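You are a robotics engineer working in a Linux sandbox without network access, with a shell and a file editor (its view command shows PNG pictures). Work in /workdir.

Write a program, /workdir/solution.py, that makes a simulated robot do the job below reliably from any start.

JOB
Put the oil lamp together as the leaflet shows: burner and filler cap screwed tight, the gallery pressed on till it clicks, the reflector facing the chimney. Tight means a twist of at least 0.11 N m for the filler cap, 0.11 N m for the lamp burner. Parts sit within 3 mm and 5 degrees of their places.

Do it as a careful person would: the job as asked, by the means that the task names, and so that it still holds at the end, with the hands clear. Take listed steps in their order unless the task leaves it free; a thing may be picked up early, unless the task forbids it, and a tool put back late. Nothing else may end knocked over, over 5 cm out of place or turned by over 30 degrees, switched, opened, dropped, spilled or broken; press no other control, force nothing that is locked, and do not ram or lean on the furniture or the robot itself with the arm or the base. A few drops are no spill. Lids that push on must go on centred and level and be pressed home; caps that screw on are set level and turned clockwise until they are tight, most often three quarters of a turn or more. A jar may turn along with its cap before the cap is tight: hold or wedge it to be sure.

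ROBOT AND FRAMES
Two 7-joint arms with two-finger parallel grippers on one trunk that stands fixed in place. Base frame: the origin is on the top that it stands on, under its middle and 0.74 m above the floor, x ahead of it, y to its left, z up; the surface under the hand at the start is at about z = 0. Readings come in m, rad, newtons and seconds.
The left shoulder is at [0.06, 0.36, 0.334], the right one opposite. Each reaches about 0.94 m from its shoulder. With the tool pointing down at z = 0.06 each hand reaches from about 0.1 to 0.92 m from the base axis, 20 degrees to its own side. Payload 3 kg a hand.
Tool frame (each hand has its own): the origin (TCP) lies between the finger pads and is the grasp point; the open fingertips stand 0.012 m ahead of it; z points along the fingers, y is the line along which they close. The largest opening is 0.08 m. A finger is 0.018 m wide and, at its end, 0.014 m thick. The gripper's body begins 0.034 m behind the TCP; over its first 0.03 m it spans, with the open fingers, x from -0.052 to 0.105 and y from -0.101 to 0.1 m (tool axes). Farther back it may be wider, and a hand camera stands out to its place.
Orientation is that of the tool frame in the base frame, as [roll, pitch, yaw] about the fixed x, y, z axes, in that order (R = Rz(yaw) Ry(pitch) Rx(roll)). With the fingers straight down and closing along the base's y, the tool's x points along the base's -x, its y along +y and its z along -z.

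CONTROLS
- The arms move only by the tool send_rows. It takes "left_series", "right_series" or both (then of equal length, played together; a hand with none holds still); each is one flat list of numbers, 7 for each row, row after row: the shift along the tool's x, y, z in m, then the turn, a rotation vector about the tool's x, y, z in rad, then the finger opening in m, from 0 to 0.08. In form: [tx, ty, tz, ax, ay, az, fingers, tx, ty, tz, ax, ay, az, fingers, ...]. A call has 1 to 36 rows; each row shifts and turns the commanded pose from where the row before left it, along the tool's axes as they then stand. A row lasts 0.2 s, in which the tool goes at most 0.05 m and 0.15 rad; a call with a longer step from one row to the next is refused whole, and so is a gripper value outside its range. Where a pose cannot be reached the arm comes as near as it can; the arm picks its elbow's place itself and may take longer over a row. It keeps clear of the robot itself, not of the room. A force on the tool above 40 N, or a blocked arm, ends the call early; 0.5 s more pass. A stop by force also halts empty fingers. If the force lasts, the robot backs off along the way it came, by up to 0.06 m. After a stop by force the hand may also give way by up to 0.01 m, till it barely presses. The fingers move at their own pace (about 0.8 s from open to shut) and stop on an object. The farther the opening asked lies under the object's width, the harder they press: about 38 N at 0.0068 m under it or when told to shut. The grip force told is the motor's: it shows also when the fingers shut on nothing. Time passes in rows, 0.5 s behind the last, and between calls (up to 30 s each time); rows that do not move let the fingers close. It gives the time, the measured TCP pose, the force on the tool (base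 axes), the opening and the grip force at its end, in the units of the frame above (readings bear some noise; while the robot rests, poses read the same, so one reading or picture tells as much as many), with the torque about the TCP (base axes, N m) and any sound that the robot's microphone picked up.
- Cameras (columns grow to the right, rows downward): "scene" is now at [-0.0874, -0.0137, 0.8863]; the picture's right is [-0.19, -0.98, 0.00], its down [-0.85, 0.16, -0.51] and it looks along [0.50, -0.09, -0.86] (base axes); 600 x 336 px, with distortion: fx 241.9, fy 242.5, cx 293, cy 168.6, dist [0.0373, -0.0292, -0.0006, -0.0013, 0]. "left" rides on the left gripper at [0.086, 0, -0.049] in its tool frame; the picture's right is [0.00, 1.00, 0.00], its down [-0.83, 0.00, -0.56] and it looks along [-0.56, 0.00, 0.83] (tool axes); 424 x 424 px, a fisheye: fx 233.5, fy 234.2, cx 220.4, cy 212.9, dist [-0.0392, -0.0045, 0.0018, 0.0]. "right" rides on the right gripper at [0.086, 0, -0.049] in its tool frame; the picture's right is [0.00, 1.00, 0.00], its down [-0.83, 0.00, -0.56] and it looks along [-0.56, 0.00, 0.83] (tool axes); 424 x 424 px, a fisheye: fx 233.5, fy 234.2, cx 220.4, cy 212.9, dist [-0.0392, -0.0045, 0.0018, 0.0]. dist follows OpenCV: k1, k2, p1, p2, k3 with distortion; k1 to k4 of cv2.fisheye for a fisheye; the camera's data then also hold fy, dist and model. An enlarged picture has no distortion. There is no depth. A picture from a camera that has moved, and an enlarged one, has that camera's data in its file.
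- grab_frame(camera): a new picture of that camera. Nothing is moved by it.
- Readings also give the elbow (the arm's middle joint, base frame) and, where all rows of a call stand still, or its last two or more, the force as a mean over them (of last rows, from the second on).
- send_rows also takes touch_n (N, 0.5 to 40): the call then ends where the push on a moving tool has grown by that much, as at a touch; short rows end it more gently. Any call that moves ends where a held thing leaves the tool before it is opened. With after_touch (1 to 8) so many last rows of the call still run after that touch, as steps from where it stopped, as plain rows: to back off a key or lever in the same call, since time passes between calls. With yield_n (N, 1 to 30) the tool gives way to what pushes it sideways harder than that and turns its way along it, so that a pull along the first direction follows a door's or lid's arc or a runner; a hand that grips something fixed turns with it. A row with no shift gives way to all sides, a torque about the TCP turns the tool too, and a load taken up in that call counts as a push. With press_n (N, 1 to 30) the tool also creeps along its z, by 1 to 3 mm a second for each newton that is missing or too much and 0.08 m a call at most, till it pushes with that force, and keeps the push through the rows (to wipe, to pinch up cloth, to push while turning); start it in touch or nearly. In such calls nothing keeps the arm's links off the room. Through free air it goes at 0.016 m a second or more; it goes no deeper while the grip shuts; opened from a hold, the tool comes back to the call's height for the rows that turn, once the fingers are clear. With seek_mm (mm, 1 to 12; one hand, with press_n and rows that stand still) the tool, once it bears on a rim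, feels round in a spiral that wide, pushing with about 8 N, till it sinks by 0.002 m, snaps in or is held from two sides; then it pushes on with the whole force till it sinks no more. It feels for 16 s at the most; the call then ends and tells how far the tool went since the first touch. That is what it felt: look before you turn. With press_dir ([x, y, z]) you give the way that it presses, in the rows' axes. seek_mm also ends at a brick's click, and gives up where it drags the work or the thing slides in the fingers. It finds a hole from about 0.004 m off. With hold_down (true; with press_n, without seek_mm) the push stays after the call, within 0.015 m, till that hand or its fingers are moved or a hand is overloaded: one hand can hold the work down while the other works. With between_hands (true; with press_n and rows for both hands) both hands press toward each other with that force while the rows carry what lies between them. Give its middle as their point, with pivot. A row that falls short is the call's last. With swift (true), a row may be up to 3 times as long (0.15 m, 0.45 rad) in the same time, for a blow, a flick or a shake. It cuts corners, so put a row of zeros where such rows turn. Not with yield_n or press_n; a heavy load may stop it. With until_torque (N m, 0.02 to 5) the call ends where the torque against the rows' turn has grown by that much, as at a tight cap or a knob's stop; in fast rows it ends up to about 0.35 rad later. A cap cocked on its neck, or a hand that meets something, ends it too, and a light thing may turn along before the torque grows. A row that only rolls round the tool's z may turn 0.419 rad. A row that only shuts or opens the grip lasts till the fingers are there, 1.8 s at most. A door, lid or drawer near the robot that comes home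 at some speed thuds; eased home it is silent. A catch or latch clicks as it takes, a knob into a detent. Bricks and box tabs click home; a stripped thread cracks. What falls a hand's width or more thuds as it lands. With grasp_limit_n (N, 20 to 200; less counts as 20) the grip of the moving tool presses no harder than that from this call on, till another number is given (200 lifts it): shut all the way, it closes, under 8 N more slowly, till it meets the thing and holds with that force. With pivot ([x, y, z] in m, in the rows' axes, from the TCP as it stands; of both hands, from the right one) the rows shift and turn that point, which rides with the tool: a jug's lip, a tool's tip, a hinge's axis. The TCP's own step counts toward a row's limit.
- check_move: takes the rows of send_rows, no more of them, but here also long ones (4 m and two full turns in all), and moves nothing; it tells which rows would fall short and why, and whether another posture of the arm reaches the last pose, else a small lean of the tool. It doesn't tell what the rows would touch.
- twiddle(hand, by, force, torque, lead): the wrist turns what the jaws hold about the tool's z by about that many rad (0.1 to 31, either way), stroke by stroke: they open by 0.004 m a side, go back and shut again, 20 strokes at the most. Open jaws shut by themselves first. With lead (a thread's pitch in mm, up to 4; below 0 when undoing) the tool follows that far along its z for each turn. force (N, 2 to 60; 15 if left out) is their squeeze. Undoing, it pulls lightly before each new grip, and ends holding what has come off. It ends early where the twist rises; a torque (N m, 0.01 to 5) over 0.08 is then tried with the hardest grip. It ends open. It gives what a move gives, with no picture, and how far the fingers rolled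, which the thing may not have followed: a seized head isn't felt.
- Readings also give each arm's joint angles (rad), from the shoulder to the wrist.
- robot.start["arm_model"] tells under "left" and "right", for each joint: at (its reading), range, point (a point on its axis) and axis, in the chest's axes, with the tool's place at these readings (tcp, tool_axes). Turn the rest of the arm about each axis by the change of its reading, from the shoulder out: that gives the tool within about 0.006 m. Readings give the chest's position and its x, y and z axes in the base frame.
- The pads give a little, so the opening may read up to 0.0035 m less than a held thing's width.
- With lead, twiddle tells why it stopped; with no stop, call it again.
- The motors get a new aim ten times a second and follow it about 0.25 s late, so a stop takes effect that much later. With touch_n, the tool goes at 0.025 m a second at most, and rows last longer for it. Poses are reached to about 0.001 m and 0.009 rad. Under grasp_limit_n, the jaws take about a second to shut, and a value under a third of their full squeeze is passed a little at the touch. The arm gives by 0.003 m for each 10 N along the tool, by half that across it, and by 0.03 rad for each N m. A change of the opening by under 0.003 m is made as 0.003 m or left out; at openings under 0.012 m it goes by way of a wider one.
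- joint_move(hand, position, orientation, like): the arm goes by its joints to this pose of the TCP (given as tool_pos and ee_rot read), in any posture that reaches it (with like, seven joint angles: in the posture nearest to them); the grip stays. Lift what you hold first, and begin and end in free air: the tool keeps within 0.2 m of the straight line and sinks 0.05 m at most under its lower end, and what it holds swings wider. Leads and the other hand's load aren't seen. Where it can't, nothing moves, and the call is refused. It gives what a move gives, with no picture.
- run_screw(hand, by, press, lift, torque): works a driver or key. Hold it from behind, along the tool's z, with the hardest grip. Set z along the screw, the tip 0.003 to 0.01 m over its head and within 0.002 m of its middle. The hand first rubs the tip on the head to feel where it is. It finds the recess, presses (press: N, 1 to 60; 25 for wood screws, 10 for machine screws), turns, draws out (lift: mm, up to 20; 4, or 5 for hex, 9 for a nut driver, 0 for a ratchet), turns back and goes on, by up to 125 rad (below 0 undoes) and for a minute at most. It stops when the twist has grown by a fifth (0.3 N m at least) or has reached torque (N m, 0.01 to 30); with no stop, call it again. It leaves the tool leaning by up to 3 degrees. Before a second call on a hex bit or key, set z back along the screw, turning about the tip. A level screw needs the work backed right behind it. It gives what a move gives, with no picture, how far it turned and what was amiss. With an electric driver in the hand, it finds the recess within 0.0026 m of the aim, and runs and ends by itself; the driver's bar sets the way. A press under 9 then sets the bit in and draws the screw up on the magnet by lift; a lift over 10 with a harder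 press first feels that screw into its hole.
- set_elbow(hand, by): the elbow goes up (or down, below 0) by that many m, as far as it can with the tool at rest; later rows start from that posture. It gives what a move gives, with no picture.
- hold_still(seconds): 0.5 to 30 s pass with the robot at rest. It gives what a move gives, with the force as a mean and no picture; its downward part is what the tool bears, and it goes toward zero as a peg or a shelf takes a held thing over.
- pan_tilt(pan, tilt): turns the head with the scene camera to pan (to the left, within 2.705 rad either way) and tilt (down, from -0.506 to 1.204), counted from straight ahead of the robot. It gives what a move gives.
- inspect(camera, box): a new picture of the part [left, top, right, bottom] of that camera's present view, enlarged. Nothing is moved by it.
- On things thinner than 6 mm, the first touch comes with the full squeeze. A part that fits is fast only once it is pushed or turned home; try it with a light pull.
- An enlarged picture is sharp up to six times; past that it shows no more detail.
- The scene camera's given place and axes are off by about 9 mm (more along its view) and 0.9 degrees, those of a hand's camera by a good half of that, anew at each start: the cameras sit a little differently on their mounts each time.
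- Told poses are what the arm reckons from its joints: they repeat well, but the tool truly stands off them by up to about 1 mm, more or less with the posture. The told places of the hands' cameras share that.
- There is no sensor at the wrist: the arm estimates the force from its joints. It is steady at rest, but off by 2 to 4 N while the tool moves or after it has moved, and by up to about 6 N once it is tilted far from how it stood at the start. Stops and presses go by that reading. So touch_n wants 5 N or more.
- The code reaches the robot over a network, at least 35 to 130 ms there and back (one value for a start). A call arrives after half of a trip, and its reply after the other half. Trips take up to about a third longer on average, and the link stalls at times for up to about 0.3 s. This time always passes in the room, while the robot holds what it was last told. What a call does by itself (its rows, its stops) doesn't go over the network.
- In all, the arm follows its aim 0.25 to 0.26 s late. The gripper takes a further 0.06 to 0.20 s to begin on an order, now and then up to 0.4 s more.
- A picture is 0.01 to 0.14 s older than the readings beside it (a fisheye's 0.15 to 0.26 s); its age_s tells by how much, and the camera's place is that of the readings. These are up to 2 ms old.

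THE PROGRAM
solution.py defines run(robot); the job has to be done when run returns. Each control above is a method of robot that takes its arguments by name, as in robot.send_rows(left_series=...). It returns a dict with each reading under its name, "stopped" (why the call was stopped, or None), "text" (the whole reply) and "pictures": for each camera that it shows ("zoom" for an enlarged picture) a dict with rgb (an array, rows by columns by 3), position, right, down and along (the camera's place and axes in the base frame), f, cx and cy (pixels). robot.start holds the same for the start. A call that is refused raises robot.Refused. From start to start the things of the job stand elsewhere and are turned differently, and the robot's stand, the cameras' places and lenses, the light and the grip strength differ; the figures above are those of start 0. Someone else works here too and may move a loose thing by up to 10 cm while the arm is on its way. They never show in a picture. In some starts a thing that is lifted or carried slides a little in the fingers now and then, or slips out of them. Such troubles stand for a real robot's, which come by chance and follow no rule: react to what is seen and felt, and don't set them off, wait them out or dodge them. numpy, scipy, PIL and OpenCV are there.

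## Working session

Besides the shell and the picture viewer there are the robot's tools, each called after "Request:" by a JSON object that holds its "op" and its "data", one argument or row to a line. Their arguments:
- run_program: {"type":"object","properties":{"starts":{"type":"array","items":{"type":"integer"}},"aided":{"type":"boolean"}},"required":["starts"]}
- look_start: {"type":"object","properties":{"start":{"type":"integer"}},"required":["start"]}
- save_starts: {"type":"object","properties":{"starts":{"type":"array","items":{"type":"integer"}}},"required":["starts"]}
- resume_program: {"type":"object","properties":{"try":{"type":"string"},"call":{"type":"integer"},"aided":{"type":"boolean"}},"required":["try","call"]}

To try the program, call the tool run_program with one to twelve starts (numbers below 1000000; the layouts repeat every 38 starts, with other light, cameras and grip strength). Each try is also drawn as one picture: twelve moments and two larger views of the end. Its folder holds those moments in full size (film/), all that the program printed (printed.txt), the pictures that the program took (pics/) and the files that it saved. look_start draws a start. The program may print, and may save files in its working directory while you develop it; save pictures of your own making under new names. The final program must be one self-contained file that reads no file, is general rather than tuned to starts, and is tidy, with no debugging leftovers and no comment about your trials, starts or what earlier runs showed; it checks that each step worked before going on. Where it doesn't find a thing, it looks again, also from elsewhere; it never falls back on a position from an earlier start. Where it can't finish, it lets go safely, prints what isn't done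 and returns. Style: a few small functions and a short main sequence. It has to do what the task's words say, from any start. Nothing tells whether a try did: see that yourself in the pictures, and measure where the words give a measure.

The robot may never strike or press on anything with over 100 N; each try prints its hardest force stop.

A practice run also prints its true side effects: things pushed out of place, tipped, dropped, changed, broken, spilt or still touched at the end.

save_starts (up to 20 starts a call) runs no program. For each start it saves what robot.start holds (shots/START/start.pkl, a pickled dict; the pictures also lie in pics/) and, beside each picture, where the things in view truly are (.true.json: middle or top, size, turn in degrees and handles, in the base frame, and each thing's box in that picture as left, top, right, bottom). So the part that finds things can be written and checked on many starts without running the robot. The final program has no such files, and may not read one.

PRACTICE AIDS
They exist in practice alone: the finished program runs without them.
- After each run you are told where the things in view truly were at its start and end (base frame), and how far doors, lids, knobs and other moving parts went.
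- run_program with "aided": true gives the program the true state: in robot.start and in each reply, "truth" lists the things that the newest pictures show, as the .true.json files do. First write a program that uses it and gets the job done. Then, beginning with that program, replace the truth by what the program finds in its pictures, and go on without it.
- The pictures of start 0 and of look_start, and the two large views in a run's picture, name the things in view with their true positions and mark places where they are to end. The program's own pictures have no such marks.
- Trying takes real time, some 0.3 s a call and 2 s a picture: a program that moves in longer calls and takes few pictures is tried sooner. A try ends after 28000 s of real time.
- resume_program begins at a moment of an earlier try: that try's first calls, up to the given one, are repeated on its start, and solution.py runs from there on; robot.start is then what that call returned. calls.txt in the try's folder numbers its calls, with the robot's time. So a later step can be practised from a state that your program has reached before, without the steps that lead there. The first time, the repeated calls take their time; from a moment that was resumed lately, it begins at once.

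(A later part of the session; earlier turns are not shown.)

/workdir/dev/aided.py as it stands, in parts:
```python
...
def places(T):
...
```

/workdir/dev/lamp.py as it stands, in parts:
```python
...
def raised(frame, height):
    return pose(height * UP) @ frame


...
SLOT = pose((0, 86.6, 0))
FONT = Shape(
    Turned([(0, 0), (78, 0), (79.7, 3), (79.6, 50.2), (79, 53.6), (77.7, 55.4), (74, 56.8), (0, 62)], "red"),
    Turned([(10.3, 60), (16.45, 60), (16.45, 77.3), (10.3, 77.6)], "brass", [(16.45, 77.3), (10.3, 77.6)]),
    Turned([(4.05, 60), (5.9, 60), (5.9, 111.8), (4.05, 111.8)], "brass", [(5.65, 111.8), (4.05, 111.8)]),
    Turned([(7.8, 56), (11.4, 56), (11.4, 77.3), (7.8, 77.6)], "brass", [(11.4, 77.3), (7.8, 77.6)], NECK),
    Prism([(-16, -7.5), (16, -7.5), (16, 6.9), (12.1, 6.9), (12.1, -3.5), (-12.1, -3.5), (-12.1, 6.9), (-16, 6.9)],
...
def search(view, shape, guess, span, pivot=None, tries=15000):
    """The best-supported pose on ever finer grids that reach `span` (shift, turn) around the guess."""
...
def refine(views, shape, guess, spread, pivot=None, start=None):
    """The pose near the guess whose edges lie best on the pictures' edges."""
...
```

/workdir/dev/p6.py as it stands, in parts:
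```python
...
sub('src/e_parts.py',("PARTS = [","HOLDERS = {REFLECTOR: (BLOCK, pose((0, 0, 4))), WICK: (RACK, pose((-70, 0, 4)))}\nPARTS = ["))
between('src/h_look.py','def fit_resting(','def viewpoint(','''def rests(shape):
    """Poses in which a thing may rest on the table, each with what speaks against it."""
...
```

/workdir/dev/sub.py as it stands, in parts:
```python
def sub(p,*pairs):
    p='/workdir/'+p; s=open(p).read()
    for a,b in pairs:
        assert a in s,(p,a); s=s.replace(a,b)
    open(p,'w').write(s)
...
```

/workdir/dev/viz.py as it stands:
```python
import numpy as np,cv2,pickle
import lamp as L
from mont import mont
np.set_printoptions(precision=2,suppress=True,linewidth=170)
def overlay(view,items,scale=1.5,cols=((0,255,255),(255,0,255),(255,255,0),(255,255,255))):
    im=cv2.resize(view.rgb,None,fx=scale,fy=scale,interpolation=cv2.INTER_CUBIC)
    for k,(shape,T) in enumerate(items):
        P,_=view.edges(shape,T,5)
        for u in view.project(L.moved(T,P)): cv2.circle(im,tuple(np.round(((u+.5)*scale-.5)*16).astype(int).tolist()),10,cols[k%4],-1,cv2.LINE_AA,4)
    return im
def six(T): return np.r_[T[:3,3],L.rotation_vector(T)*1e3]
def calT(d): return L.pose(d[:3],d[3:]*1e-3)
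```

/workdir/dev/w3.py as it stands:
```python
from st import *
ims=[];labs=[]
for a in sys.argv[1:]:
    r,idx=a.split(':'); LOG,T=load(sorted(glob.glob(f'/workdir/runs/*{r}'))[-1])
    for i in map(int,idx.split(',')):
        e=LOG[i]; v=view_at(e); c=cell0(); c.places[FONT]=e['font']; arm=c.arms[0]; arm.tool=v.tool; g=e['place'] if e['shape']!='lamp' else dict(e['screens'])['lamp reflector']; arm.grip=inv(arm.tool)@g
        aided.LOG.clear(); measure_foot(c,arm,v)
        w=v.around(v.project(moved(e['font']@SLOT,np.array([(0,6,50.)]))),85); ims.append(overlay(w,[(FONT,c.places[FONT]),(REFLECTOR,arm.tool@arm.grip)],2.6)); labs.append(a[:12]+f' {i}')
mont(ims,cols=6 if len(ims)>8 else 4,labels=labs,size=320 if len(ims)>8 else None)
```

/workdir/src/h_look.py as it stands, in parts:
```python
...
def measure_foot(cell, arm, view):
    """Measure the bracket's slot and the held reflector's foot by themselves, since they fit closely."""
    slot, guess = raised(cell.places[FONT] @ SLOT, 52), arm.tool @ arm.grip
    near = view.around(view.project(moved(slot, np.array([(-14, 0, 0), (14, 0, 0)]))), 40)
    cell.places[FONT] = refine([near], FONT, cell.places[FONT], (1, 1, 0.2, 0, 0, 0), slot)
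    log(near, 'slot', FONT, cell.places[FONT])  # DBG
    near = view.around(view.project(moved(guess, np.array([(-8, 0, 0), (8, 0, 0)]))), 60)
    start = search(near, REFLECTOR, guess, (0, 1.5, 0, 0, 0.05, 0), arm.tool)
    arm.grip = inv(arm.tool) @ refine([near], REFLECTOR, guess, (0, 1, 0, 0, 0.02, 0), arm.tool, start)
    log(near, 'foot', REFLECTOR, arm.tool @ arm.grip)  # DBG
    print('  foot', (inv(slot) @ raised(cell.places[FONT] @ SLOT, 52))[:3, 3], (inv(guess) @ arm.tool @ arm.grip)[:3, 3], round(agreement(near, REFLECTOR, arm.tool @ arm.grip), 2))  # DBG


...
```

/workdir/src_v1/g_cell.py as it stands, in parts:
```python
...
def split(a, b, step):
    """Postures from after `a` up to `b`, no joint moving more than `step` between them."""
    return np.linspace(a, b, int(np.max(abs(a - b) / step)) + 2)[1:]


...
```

View /workdir/pics/a.png

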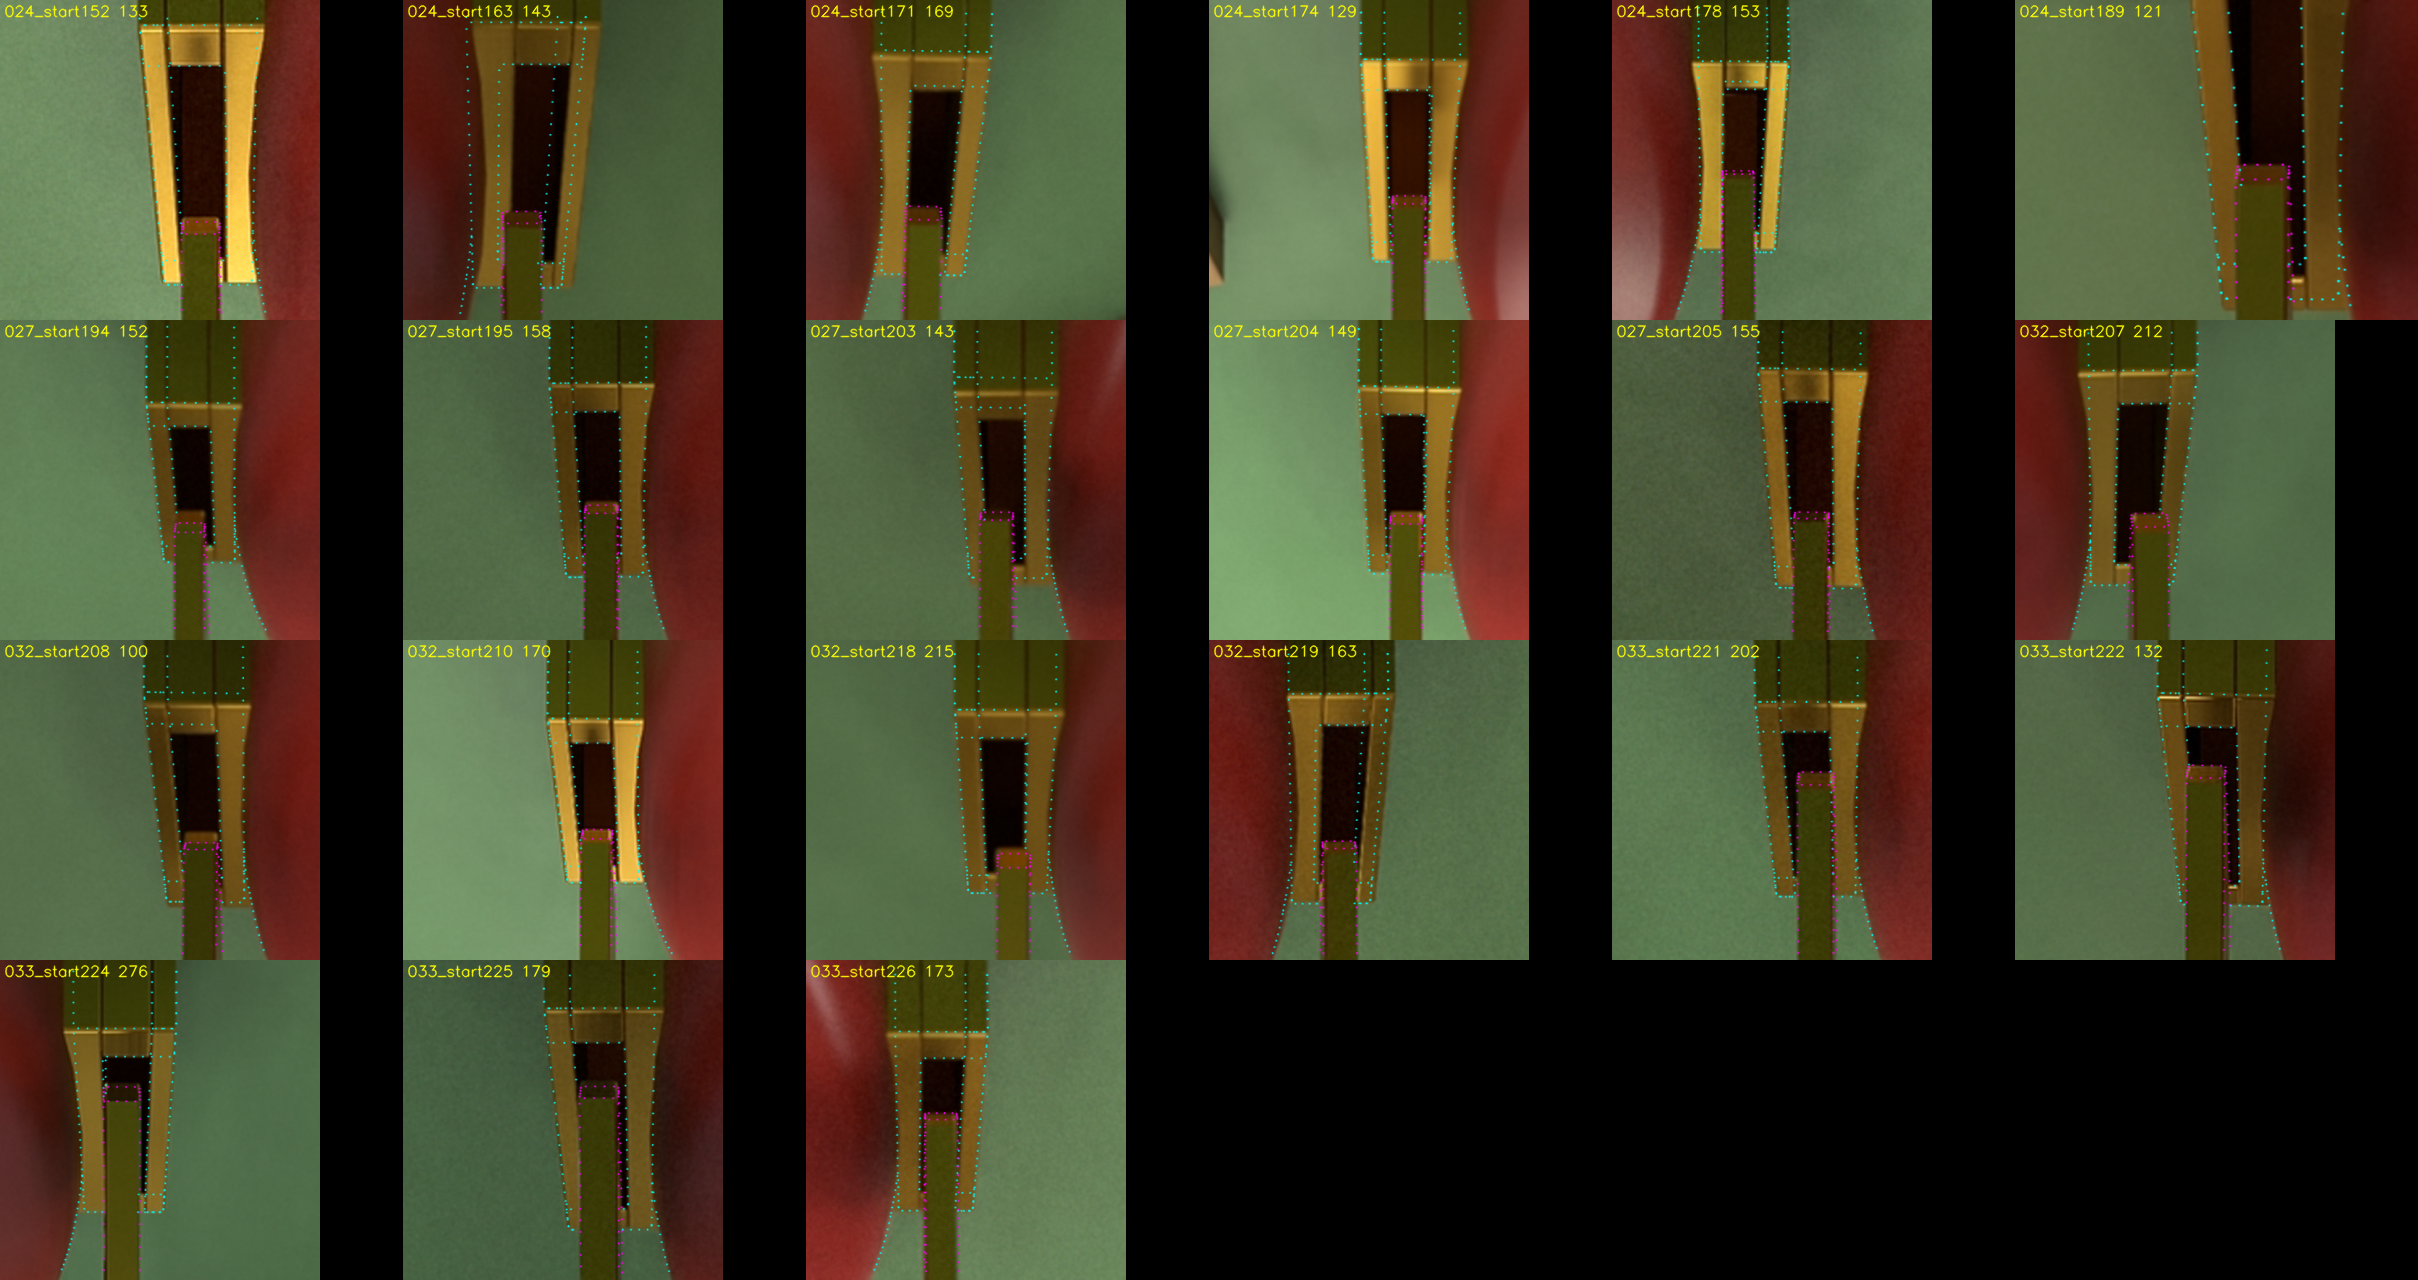

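```bash
cd /workdir/dev; cat > /tmp/e.py <<'E'
from sub import *
sub('src/h_look.py',('''    slot, guess = raised(cell.places[FONT] @ SLOT, 52), arm.tool @ arm.grip
''','''    font, slot, guess = cell.places[FONT], raised(cell.places[FONT] @ SLOT, 52), arm.tool @ arm.grip
'''),('''    cell.places[FONT] = refine([near], FONT, cell.places[FONT], (1, 1, 0.2, 0, 0, 0), slot)
''','''    start = search(near, FONT, font, (3, 3, 0, 0, 0, 0), slot)
    cell.places[FONT] = refine([near], FONT, font, (2, 2, 0.2, 0, 0, 0), slot, start)
'''))
E
PYTHONPATH=.:$PYTHONPATH python3 /tmp/e.py; python3 build.py; python3 w3.py 024_start163:143 024_start189:121 027_start203:143 032_start208:100 032_start219:163 024_start178:153 027_start194:152 024_start171:169
```

```text
unused ['measure_foot'] undefined [] lines 1677 long [137, 749, 784, 801, 828, 862, 1322, 1524]
  foot [ 0.13  2.13 -0.02] [0.22 0.42 0.05] 0.89
  foot [-1.33  0.44  0.04] [ 1.29 -0.38 -0.29] 0.87
  foot [-1.37  0.07  0.01] [ 0.74 -0.54 -0.15] 0.89
  foot [-1.08  0.11  0.01] [-1.69 -0.12  0.35] 0.82
  foot [-0.01  1.08 -0.01] [-0.22  0.21 -0.04] 0.86
  foot [-0.48  0.31 -0.02] [-2.05 -0.03 -0.34] 0.93
  foot [-0.03  0.11 -0.01] [-1.4  -0.2   0.29] 0.86
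  foot [ 1.43  0.53 -0.02] [-0.08  0.03 -0.02] 0.89
```

View /workdir/pics/a.png

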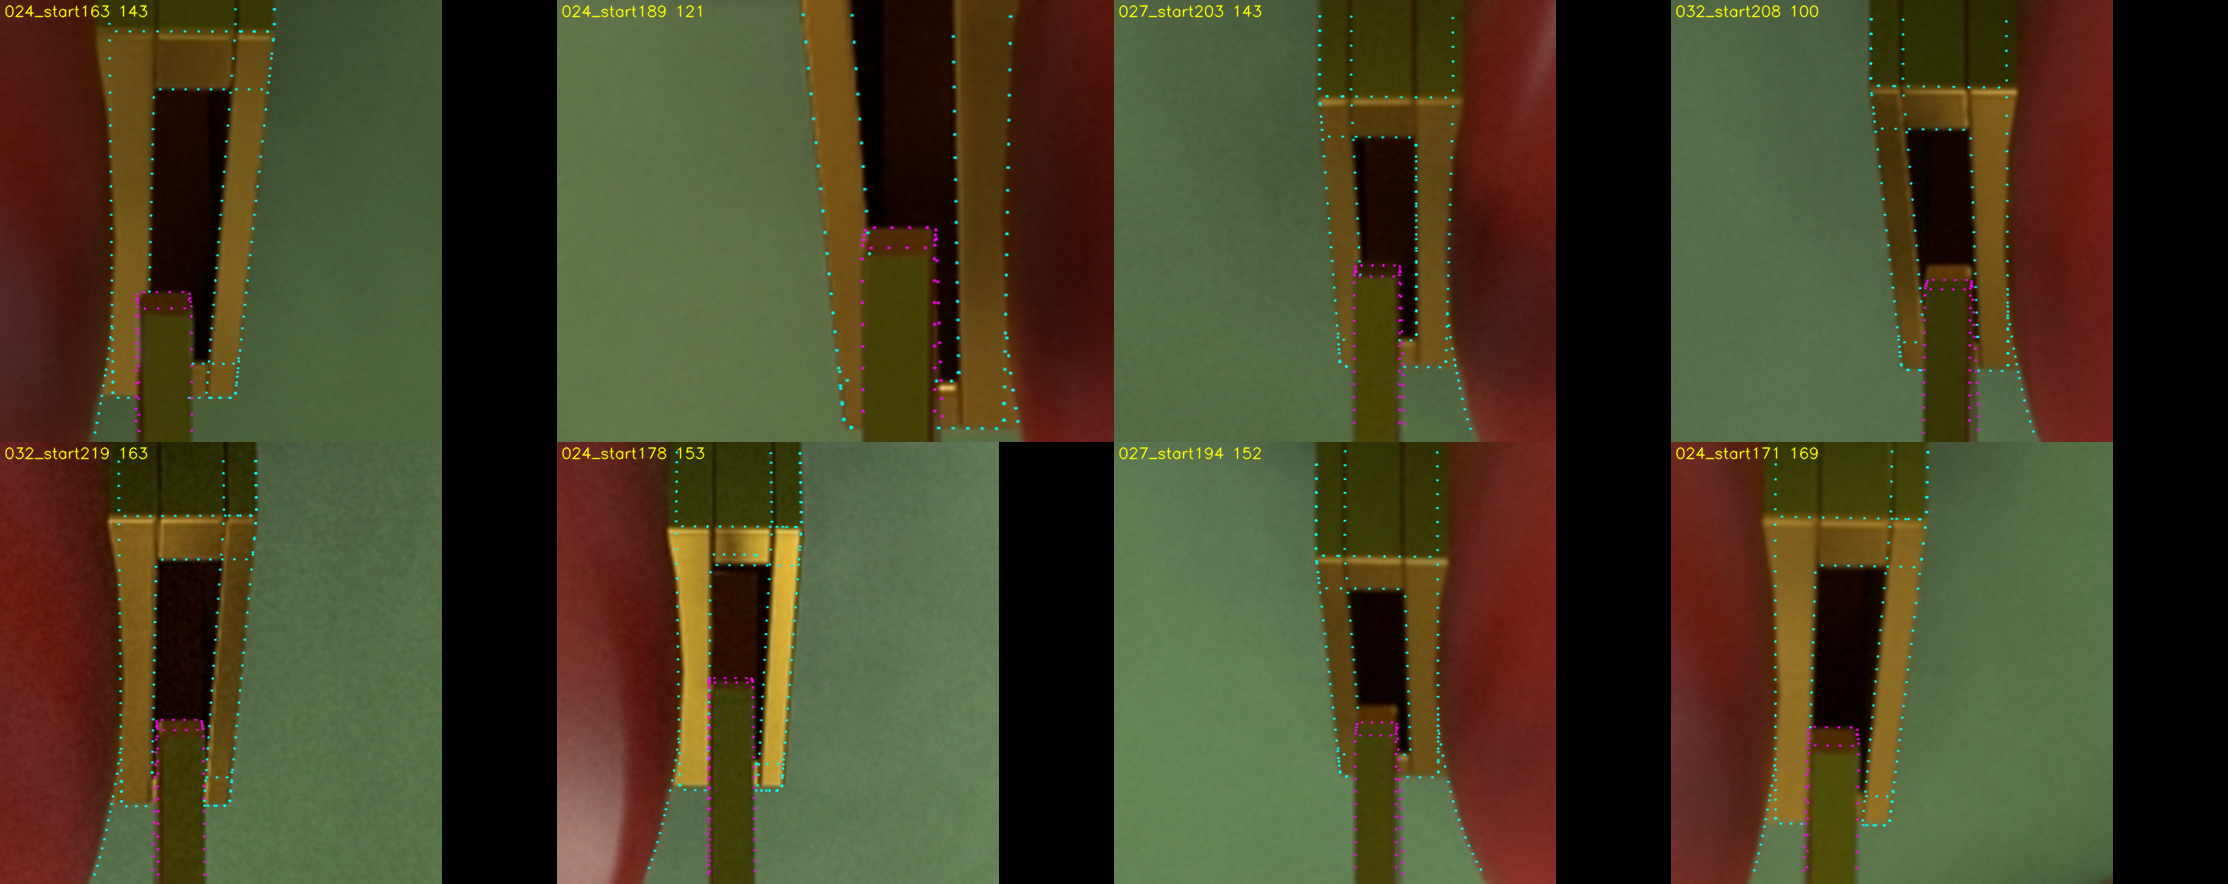

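```bash
cd /workdir; cat runs/02[4-7]_*/out.txt runs/03[23]_*/out.txt | awk '/^[a-z ]+ (left|right) cost/{p=$1=="filler"||$1=="flame"?$2:$1} /^  down/{gsub(/[][]/," "); print p,$2,$3,$4}' | python3 -c "
import sys,collections,numpy as np
D=collections.defaultdict(list)
for l in sys.stdin:
    p,*v=l.split(); D[p].append(list(map(float,v)))
for p,v in D.items():
    v=np.array(v); print(p,len(v),'lat',np.sort(np.hypot(v[:,0],v[:,1]))[-4:].round(1),'z',np.sort(v[:,2])[[0,1,2,-3,-2,-1]])
"; cd dev; python3 show.py /workdir/runs/033_start224 | tr ' ' '\n' | grep -E '@(26[0-9]|2[7-9][0-9]|3[0-4][0-9])$' | grep -v ':A/' | tr '\n' ' '
```

```text
sieve 30 lat [1.5 1.5 1.5 3.2] z [-2.09 -2.07 -1.48  0.22  0.59  1.43]
cap 33 lat [1.6 1.7 2.  3.4] z [4.12 4.21 4.21 6.33 6.37 6.84]
wick 35 lat [1.1 1.3 1.4 2.9] z [-1.51 -1.17 -0.92  1.79  1.94  2.49]
burner 31 lat [1.2 1.4 1.5 1.7] z [4.12 4.53 4.57 6.09 6.12 7.69]
spreader 32 lat [1.  1.  1.  1.5] z [-1.39 -1.38 -1.34 -0.07  0.04  0.86]
gallery 30 lat [1.9 2.1 2.4 3. ] z [-3.96 -3.8  -2.79 -0.06  0.17  0.22]
chimney 29 lat [2.1 2.4 3.  3.3] z [-1.17 -0.82 -0.67  1.05  1.16  1.65]
reflector 29 lat [ 2.9  6.9 17.  71.9] z [-25.37 -11.78  -3.54   2.87   2.9    3.  ]
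79:hand/lamp@268 93:exam/wick@296 94:exam/wick@296 95:exam/wick@296 96:hand/lamp@300 97:hand/lamp@303 98:hand/lamp@306 99:hand/lamp@309 100:hand/lamp@312 101:loose/wick@324 102:hand/lamp@332 
```

```bash
cd /workdir; wc -l src/*.py; cat src/j_job.py
```

```text
   84 src/a_head.py
  179 src/b_shapes.py
  205 src/c_fit.py
  117 src/d_arm.py
   54 src/e_parts.py
  123 src/f_robot.py
  181 src/g_cell.py
  233 src/h_look.py
  157 src/i_find.py
  389 src/j_job.py
 1722 total
# ---------------------------------------------------------------- the job

LEAD = 2.0


def ways_to_seat(cell, arm, part, grip):
    return ways_down(arm, cell.seat(part) @ part.turns() @ grip, part.entry + 35,
                     finger_boxes(part.width, part.width + 8), cell.obstacles(arm, part.shape))


def ways_to_grip(arm, tools, height, fingers, obstacles, load):
    """The clear ways to these tool poses: from above or, for a leaning tool with room for its load, along the fingers."""
    along = [approach(arm, tool, -65 * tool[:3, 2], fingers + load, obstacles) for tool in tools if load and tool[2, 2] > -0.85]
    return ways_down(arm, tools, height, fingers, obstacles) + easiest_first(along)


def load_boxes(part, grip):
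    return [(inv(grip), low.clip((-99, -99, 5)), high, 0) for low, high in part.shape.bounds]


def ways_to_part(cell, arm, part, grip):
    """The clear ways to a grip on a part where it rests."""
    place = cell.places[part.shape]
    tools = [tool for tool in place @ part.turns() @ grip if abs(tool[2, 1]) < 0.15 and tool[2, 2] < -0.2]
    return ways_to_grip(arm, tools, max(60, part.entry), finger_boxes(part.width, min(80, part.width + part.room)),
                        cell.obstacles(arm, part.shape), [] if in_holder(part.shape, place) else load_boxes(part, grip))


def grip_options(cell, part):
    """Ways to take a part, each with the ways to its seat in that grip; the easiest first."""
    options = []
    for penalty, grip in part.grips():
        while options and options[0][0] < penalty + 1:
            yield options.pop(0)[1:]
        for arm in cell.arms:
            takes = ways_to_part(cell, arm, part, grip)
            puts = takes and ways_to_seat(cell, arm, part, grip)
            options += [(take.cost + puts[0].cost + penalty + take.lift[:2].any(), take, puts) for take in takes if puts]
        options.sort(key=lambda option: option[0])
    yield from (option[1:] for option in options)


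def choose_grip(cell, part):
    """The first way to take a part for its seat that the robot confirms, or else the easiest one, or else None."""
    unconfirmed = []
    for take, puts in islice(grip_options(cell, part), 30):
        cell.park(cell.other(take.arm))
        if take.possible() and any(map(Way.possible, puts[:4])):
            return take
        print('  impossible', take.arm.name, round(take.cost, 2), take.tool[:3, 2], take.lift, take.hover)  # DBG
        unconfirmed.append(take)
    return unconfirmed[0] if unconfirmed else None


def spare_grips(part, place):
    """Tool poses that will do just to move a part, each with what speaks against it and the part as it then feels.

    Best are grips that are square to its axis and lean toward its top."""
    points = moved(place, part.shape.surface)
    point = moved(place, np.array([0, 0, 65]) if part.shape is REFLECTOR else part.shape.middle)[0]
    for turn, lean, back in product(np.arange(24) * np.pi / 12, (0, -0.4, 0.4, 0.6, 0.76), (0, 14)):
        tool = pose(point) @ spin("z", np.arctan2(*place[1::-1, 2]) + turn) @ spin("y", lean) @ DOWN
        tool = tool @ pose((0, 0, min(-back, (point[2] - 1.5 - 9 * abs(np.sin(lean))) / np.cos(lean) - 12)))
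        x, y, z = moved(inv(tool), points).T
        y, skew = y[(abs(x) < 10) & (z < 11)], abs(tool[:3, 1] @ place[:3, 2])
        if len(y) and 8 < np.ptp(y) < 70 and (skew < 0.1 or part.shape in ROUND):
            penalty = 8 * skew * np.sqrt(1.001 - skew ** 2) + 25 * max(0, tool[:3, 2] @ place[:3, 2] - 0.73) + back / 5
            yield (penalty, tool @ pose((0, (y.min() + y.max()) / 2, 0)),
                   replace(part, width=np.ptp(y), room=12, slack=np.ptp(y) / 2, fastening=""))


def choose_spare_grip(cell, part):
    """A way to take a part just to move it, and the part as it then feels."""
    place, felt = cell.places[part.shape], {}
    obstacles, grips = [cell.obstacles(arm) for arm in cell.arms], list(spare_grips(part, place))
    for (arm, around), (penalty, tool, variant) in product(zip(cell.arms, obstacles), grips):
        fingers = finger_boxes(*[min(80, variant.width + variant.room)] * 2)
        for way in ways_to_grip(arm, [tool], 60, fingers, around, fingers):
            way.cost += penalty + way.lift[:2].any()
            felt[way] = variant
    way = likeliest(easiest_first(felt))
    if way is None:
        cell.lose(part.shape)
        raise Trouble("there is no clear way to grip it")
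    return way, felt[way]


def close_on(arm, part, place, grip, lift):
    """From `lift` away, go to a grip on the part and close the fingers. True if they have it."""
    arm.opening = min(80, part.width + part.room)
    arm.glide(pose(lift * 0.45) @ place @ grip, step=9)
    if arm.glide(place @ grip, step=4, touch_n=10):
        arm.set_fingers(0, grasp_limit_n=200 if part.fastening == "click" else 30)
    print('  grip', round(arm.width, 1))  # DBG
    if arm.opening == 0 and abs(arm.width + 1 - part.width) < part.slack:
        arm.held, arm.grip, arm.origin = part, inv(arm.tool) @ place, place
    else:
        arm.set_fingers(part.width + part.room)
    return arm.held is not None


def grasp(cell, part, way, grip):
    """From the way's upper end, take the part and lift it."""
    arm = way.arm
    if close_on(arm, part, cell.places[part.shape], grip, way.lift):
        del cell.places[part.shape]
    cell.examined.discard(part.shape)
    arm.glide(pose(way.lift) @ arm.tool)
    if arm.held is None:
        arm.failures.append(way.hover)
        cell.lose(part.shape)
        raise Trouble("the fingers missed it")


def choose_hand_over(cell, giver, part):
    """The way to hold the part up, the other hand's way to it, and the proper grip in which that hand takes it."""
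    taker, fingers = cell.other(giver), finger_boxes(part.width, part.width + part.room)
    options, tools = [], pose((380, 0, 380)) @ spin("z", np.arange(24) * np.pi / 12) @ DOWN
    for hold in ways_down(giver, tools, 0, giver.boxes()[len(ARM_BOXES):], cell.obstacles(giver)):
        obstacles = cell.obstacles(taker, part.shape, hold.hover)
        for penalty, grip in part.grips():
            tool = hold.tool @ giver.grip @ grip
            take = approach(taker, tool, -80 * tool[:3, 2], fingers, obstacles)
            options += [(-hold.cost - take.cost - penalty, hold, take, grip)] if take else []
    if not options:
        raise Trouble("there is no way to hand it over")
    return best_of(options)[1:]


def hand_over(cell, giver, part):
    """Pass the part to the other hand, and return that arm."""
    hold, take, grip = choose_hand_over(cell, giver, part)
    taker = take.arm
    print('  hand', round(hold.cost, 2), round(take.cost, 2), hold.hover, take.hover)  # DBG
    cell.go(giver, hold.hover)
    measure_held(cell, giver)
    cell.travel(taker, take.hover)
    guess = giver.tool @ giver.grip
    view = taker.look(corners_of(part.shape, guess), 15)
    place = refine([view], part.shape, guess, (2, 2, 2, 0.02, 0.02, 0.02), guess @ grip,
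                   search(view, part.shape, guess, (0, 6, 0, 0, 0, 0), guess @ grip))
    print('  offered', six(inv(guess @ grip) @ place @ grip), round(agreement(view, part.shape, place), 2))  # DBG
    log(view, 'offer', part.shape, place)  # DBG
    taken = close_on(taker, part, place, grip, take.lift)
    if taken:
        giver.let_go()
    empty = giver if taken else taker
    empty.glide(empty.tool @ pose((0, 0, -80)))
    if not taken:
        raise Trouble("the other hand missed it")
    return taker


def pick(cell, part):
    """Take the part from where it rests, by way of a free spot if need be, and return the arm that holds it."""
    for _ in range(6):
        locate(cell, part.shape)
        way = choose_grip(cell, part)
        way, felt = (way, part) if way else choose_spare_grip(cell, part)
        grip = inv(cell.places[part.shape]) @ way.tool
        print(part.name, way.arm.name, 'cost', round(way.cost, 2), 'tilt', round(np.arccos(min(1, -way.tool[2, 2])), 2), round(np.arccos(min(1, -grip[2, 2])), 2), felt.room, round(felt.width), way.lift.round(), way.hover.round(2), STATE.get('clock'))  # DBG
        cell.go(way.arm, way.hover)
        if measure_loose(cell, way.arm, part.shape):
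            grasp(cell, felt, way, grip)
            if felt is part:
                return way.arm
            if part.shape is REFLECTOR and not upright(way.arm.origin):
                return hand_over(cell, way.arm, part)
            put_back(cell, way.arm, part)
    raise Trouble("it offers no grip that fits")


def height_over(arm, place):
    return (arm.tool @ arm.grip - place)[2, 3]


def lower(arm, place, entry, rest):
    """Let the held part down from `entry` to `rest` above a place, feeling for the way in if it catches on a rim."""
    arm.glide(raised(place, entry + 4) @ inv(arm.grip))
    arm.look(place[:3, 3], 40)
    print('  over', (arm.tool @ arm.grip - place)[:3, 3])  # DBG
    for _ in range(3):
        arm.glide(raised(arm.tool, rest / 2 - 1 - height_over(arm, place)), step=3, touch_n=8)
        print('  in', STATE['n'], (arm.tool @ arm.grip - place)[:3, 3], arm.force, bool(arm.stopped))  # DBG
        if height_over(arm, place) > rest + 3.5:
            arm.press_down(10, 5, seek_mm=4)
            print('  seek', STATE['n'], (arm.tool @ arm.grip - place)[:3, 3], arm.force, str(arm.stopped)[30:50])  # DBG
        if height_over(arm, place) < rest + 3.5:
            return True
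    return False


def attitudes(arm):
    """Tool poses in which the held part would settle on the table, each with what speaks against it.

    Best is upright, next on its side, and last as it lay before."""
    shape, found = arm.held.shape, []
    for target, play, penalty in ((0, 0.03, 0), (1.57, 0.6, 1), (np.arccos(arm.origin[2, 2].clip(-1, 1)), 0.15, 6)):
        options = []
        for tool in spin("y", np.arange(-0.9, 0.91, 0.04)) @ DOWN:
            place = grounded(shape, tool @ arm.grip)
            tool, error = place @ inv(arm.grip), abs(np.arccos(place[2, 2].clip(-1, 1)) - target)
            fingers, hand = (gap(np.tile(tool, (4, 1, 1, 1)), boxes, np.zeros((0, 4)))[0]
                             for boxes in (finger_boxes(0, 80), ARM_BOXES[-2:]))
            drop = max(0, 1.5 - fingers, 4 - hand)
            options += [(-error - drop / 30, raised(tool, drop))] if error < play and drop < 1 + 15 * play else []
        found += [(penalty, pose(-tool[:3, 3] * (1, 1, 0)) @ tool) for _, tool in [best_of(options)] if options]
    return found


def ways_to_rest(cell, arm):
    """The ways to set the held part down: in its holder if it is held for that, or else on a free spot."""
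    part, obstacles = arm.held, cell.obstacles(arm)
    fingers, (holder, slot) = finger_boxes(part.width, part.width + 8), HOLDERS.get(part.shape, (None, None))
    if in_holder(part.shape, arm.origin) or (part.shape is REFLECTOR and part in PARTS and holder in cell.places):
        place = arm.origin if upright(arm.origin) else cell.places[holder] @ slot
        turns = spin("z", (0, np.pi)) if part.shape is REFLECTOR else part.turns()
        return ways_down(arm, place @ turns @ inv(arm.grip), 60, fingers, obstacles)
    spots = np.array([(x, y, 0) for x in (280, 370, 460, 550) for y in range(-360, 361, 90)])
    room = (cdist(spots, obstacles[:, :3]) - obstacles[:, 3]).min(1) - part.shape.radius
    ways = []
    for (penalty, tool), index in product(attitudes(arm), np.argsort(-room)[:min(8, sum(room > 10))]):
        tools = pose(spots[index]) @ spin("z", np.arange(18) * np.pi / 9) @ tool
        ways += [replace(way, cost=way.cost + penalty + 60 / room[index]) for way in ways_down(arm, tools, 60, fingers, obstacles)]
    return easiest_first(ways)


def offers_grip(cell, part, place):
    """Whether the part could be taken for its seat once it has settled from that pose."""
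    rest = max((rest for rest, _ in rests(part.shape)), key=lambda rest: rest[:3, 2] @ place[:3, 2])
    imagined = copy(cell)
    imagined.places = {**cell.places, part.shape: centred(part.shape, rest, moved(place, part.shape.middle)[0])}
    return any(take.cost + puts[0].cost < 5 for take, puts in islice(grip_options(imagined, part), 1))


def put_back(cell, arm, part=None):
    """Set down what the arm holds; if the part is given, where it can be taken again for its seat."""
    shape, ways = arm.held.shape, ways_to_rest(cell, arm)
    handy = (way for way in ways[:80:4] if part and shape in ROUND and offers_grip(cell, part, way.tool @ arm.grip))
    way = next(filter(Way.possible, handy), None) or likeliest(ways)
    if way is None:
        raise Trouble("there is no clear way to set it down")
    place = way.tool @ arm.grip
    print('  put', place[:3, 3], place[:3, 2], round(way.cost, 2))  # DBG
    cell.go(arm, way.hover)
    lower(arm, place, 35, 0)
    if height_over(arm, place) < 15:
        arm.let_go()
        cell.lost[shape] = place
    arm.glide(raised(arm.tool, 60))


def seat_part(cell, arm, part, seat):
    """From above the lamp, aim the held part at its seat (in the font's frame), lower it and let go if it is in."""
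    measure_held(cell, arm)
    arm.glide(raised(cell.places[FONT] @ seat, part.entry + 4) @ inv(arm.grip) @ pose((0, 0, 4 - part.lookout)))
    measure_held(cell, arm, measure_mouth(cell, arm, part))
    checkpoint(cell, seat)  # DBG
    arm.heard = ""
    if lower(arm, cell.places[FONT] @ seat, part.entry, part.rest):
        if part.fastening == "click":
            for f in (8, 11, 14, 17, 20, 24): arm.heard or arm.press_down(f, 4) or arm.heard and print('  snapped at', f, arm.force)  # DBG
            arm.press_down(30, 8)
            print('  press', height_over(arm, cell.seat(part)), arm.force, arm.heard)  # DBG
        measure_held(cell, arm, measure_mouth(cell, arm, part))
        print('  down', (arm.tool @ arm.grip - cell.seat(part))[:3, 3])  # DBG
        if "snap" in arm.heard or height_over(arm, cell.seat(part)) < 2.5 + part.rest * (part.fastening != "click"):
            arm.let_go()


def insert(cell, arm, part):
    """Carry the held part to the lamp and leave it in its seat. If it will not go in, set it down for a new grip."""
    way = likeliest(ways_to_seat(cell, arm, part, inv(arm.grip)))
    if way is not None:
        seat = inv(cell.places[FONT]) @ way.tool @ arm.grip
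        cell.go(arm, way.hover)
        for _ in range(3):
            try:
                seat_part(cell, arm, part, seat)
            finally:
                if arm.held is None:
                    cell.fitted.append(part)
                arm.rise_to(way.tool[2, 3] + (45 if arm.held is None else way.lift[2]))
            if arm.held is None:
                return
    put_back(cell, arm, part)
    raise Trouble("it does not go in as it was held")


def choose_arc(cell, part):
    """The way down to the part and the angle of the longest clear stroke that turns it clockwise from there."""
    options, fingers = [], finger_boxes(part.width, part.width + 10)
    for arm, turn in product(cell.arms, part.turns()[::12]):
        joints = nearest_posture(cell.seat(part) @ turn @ part.grips()[0][1], arm.side)
        if joints is not None:
            rolled = np.tile(joints, (29, 1))
            rolled[:, 6] = np.linspace(-2.8, 1.4, 29)[::-arm.side]
            obstacles, run = cell.obstacles(arm, part.shape), []
            for tool in link_frames(rolled, arm.side)[TOOL]:
                way = approach(arm, tool, 45 * UP, fingers, obstacles)
                run = run + [way] if way and way.cost < 3 else []
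                if len(run) > 8:
                    cost = max(way.cost for way in run) + 30 / len(run) + norm(arm.tool[:3, 3] - tool[:3, 3]) / 1000
                    options.append((-cost, run[0], 0.15 * (len(run) - 1)))
    if not options:
        raise Trouble("there is no room to turn it")
    return best_of(options)[1:]


def tighten(cell, part):
    """Run the part down its thread in long strokes, then pull it tight."""
    way, arc = choose_arc(cell, part)
    arm, grip = way.arm, inv(cell.seat(part)) @ way.tool
    print('  arc', arm.name, round(arc, 2), way.hover, STATE.get('clock'))  # DBG
    cell.go(arm, way.hover)
    arm.opening, resisted, tight = part.width + 10, False, False
    try:
        for _ in range(25):
            height = height_on_lamp(cell, arm, part, part.rest + 5)
            if tight and height < 2:
                return
            if tight:
                raise Trouble("it jams before it is home")
            start = raised(cell.seat(part) @ grip, height)
            if not close(arm.tool, start, 50, 0.3):
                cell.go(arm, way.hover)
            arm.glide(start, step=8)
            before = arm.joints[6]  # DBG
            if height > 0.8 and not resisted:
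                arm.set_fingers(0, grasp_limit_n=20)
                arm.roll(min(arc, 2 * np.pi * (height - 0.3) / LEAD), press_n=4, until_torque=0.2)
                resisted = arm.stopped
                print('  turn', round(arm.joints[6] - before, 2), arm.force, arm.torque, bool(resisted))  # DBG
                arm.set_fingers(part.width + 10)
            else:
                arm.read(cell.robot.twiddle(hand=arm.name, by=1.2, force=15, torque=0.25, lead=LEAD))
                print('  twiddle', STATE['n'], STATE['clock'], str(arm.stopped)[:60])  # DBG
                resisted, tight = False, "twist" in str(arm.stopped)
            turned = rotation_vector(inv(start) @ arm.tool)[2]
            arm.roll(-((turned + 1) % (2 * np.pi) - 1))
        raise Trouble("it does not get tight")
    finally:
        arm.rise_to(way.tool[2, 3] + 45)


def assemble(cell, part):
    """Take up the work on a part wherever it stands, and finish it."""
    locate(cell, FONT)
    for arm in [arm for arm in cell.arms if arm.held not in (None, part)]:
        put_back(cell, arm)
    if part not in cell.fitted:
        insert(cell, next((arm for arm in cell.arms if arm.held), None) or pick(cell, part), part)
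        checkpoint(cell)  # DBG
    if part.fastening == "screw":
        tighten(cell, part)
    else:
        height_on_lamp(cell, min(cell.arms, key=cell.parked), part, 2 if part.fastening else 4.5 + part.rest)
    for arm in cell.arms:
        arm.failures.clear()
    checkpoint(cell)  # DBG


def persist(name, step, cell, subject):
    """Repeat a step until it works. False if it never does."""
    for _ in range(10):
        try:
            step(cell, subject)
            return True
        except (Trouble, cell.robot.Refused, ValueError, cv2.error) as trouble:
            print(f"{name}: {trouble}")
    return False


def run(robot):
    cell, to_do = Cell(robot), list(PARTS)
    for arm in cell.arms:
        arm.rise_to(400, step=40)
    if all(persist(f"{arm.name} camera", calibrate_on_font, cell, arm) for arm in cell.arms):
        with suppress(Trouble, robot.Refused):
            locate(cell, *[part.shape for part in PARTS])
        checkpoint(cell)  # DBG
        while to_do and persist(to_do[0].name, assemble, cell, to_do[0]):
            to_do.pop(0)
    for arm in sorted(cell.arms, key=lambda arm: arm.held is None):
        with suppress(Trouble, robot.Refused):
            if arm.held is not None:
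                put_back(cell, arm)
            cell.park(arm)
    print("Not done: " + ", ".join(part.name for part in to_do) if to_do else "The lamp is put together.")
```

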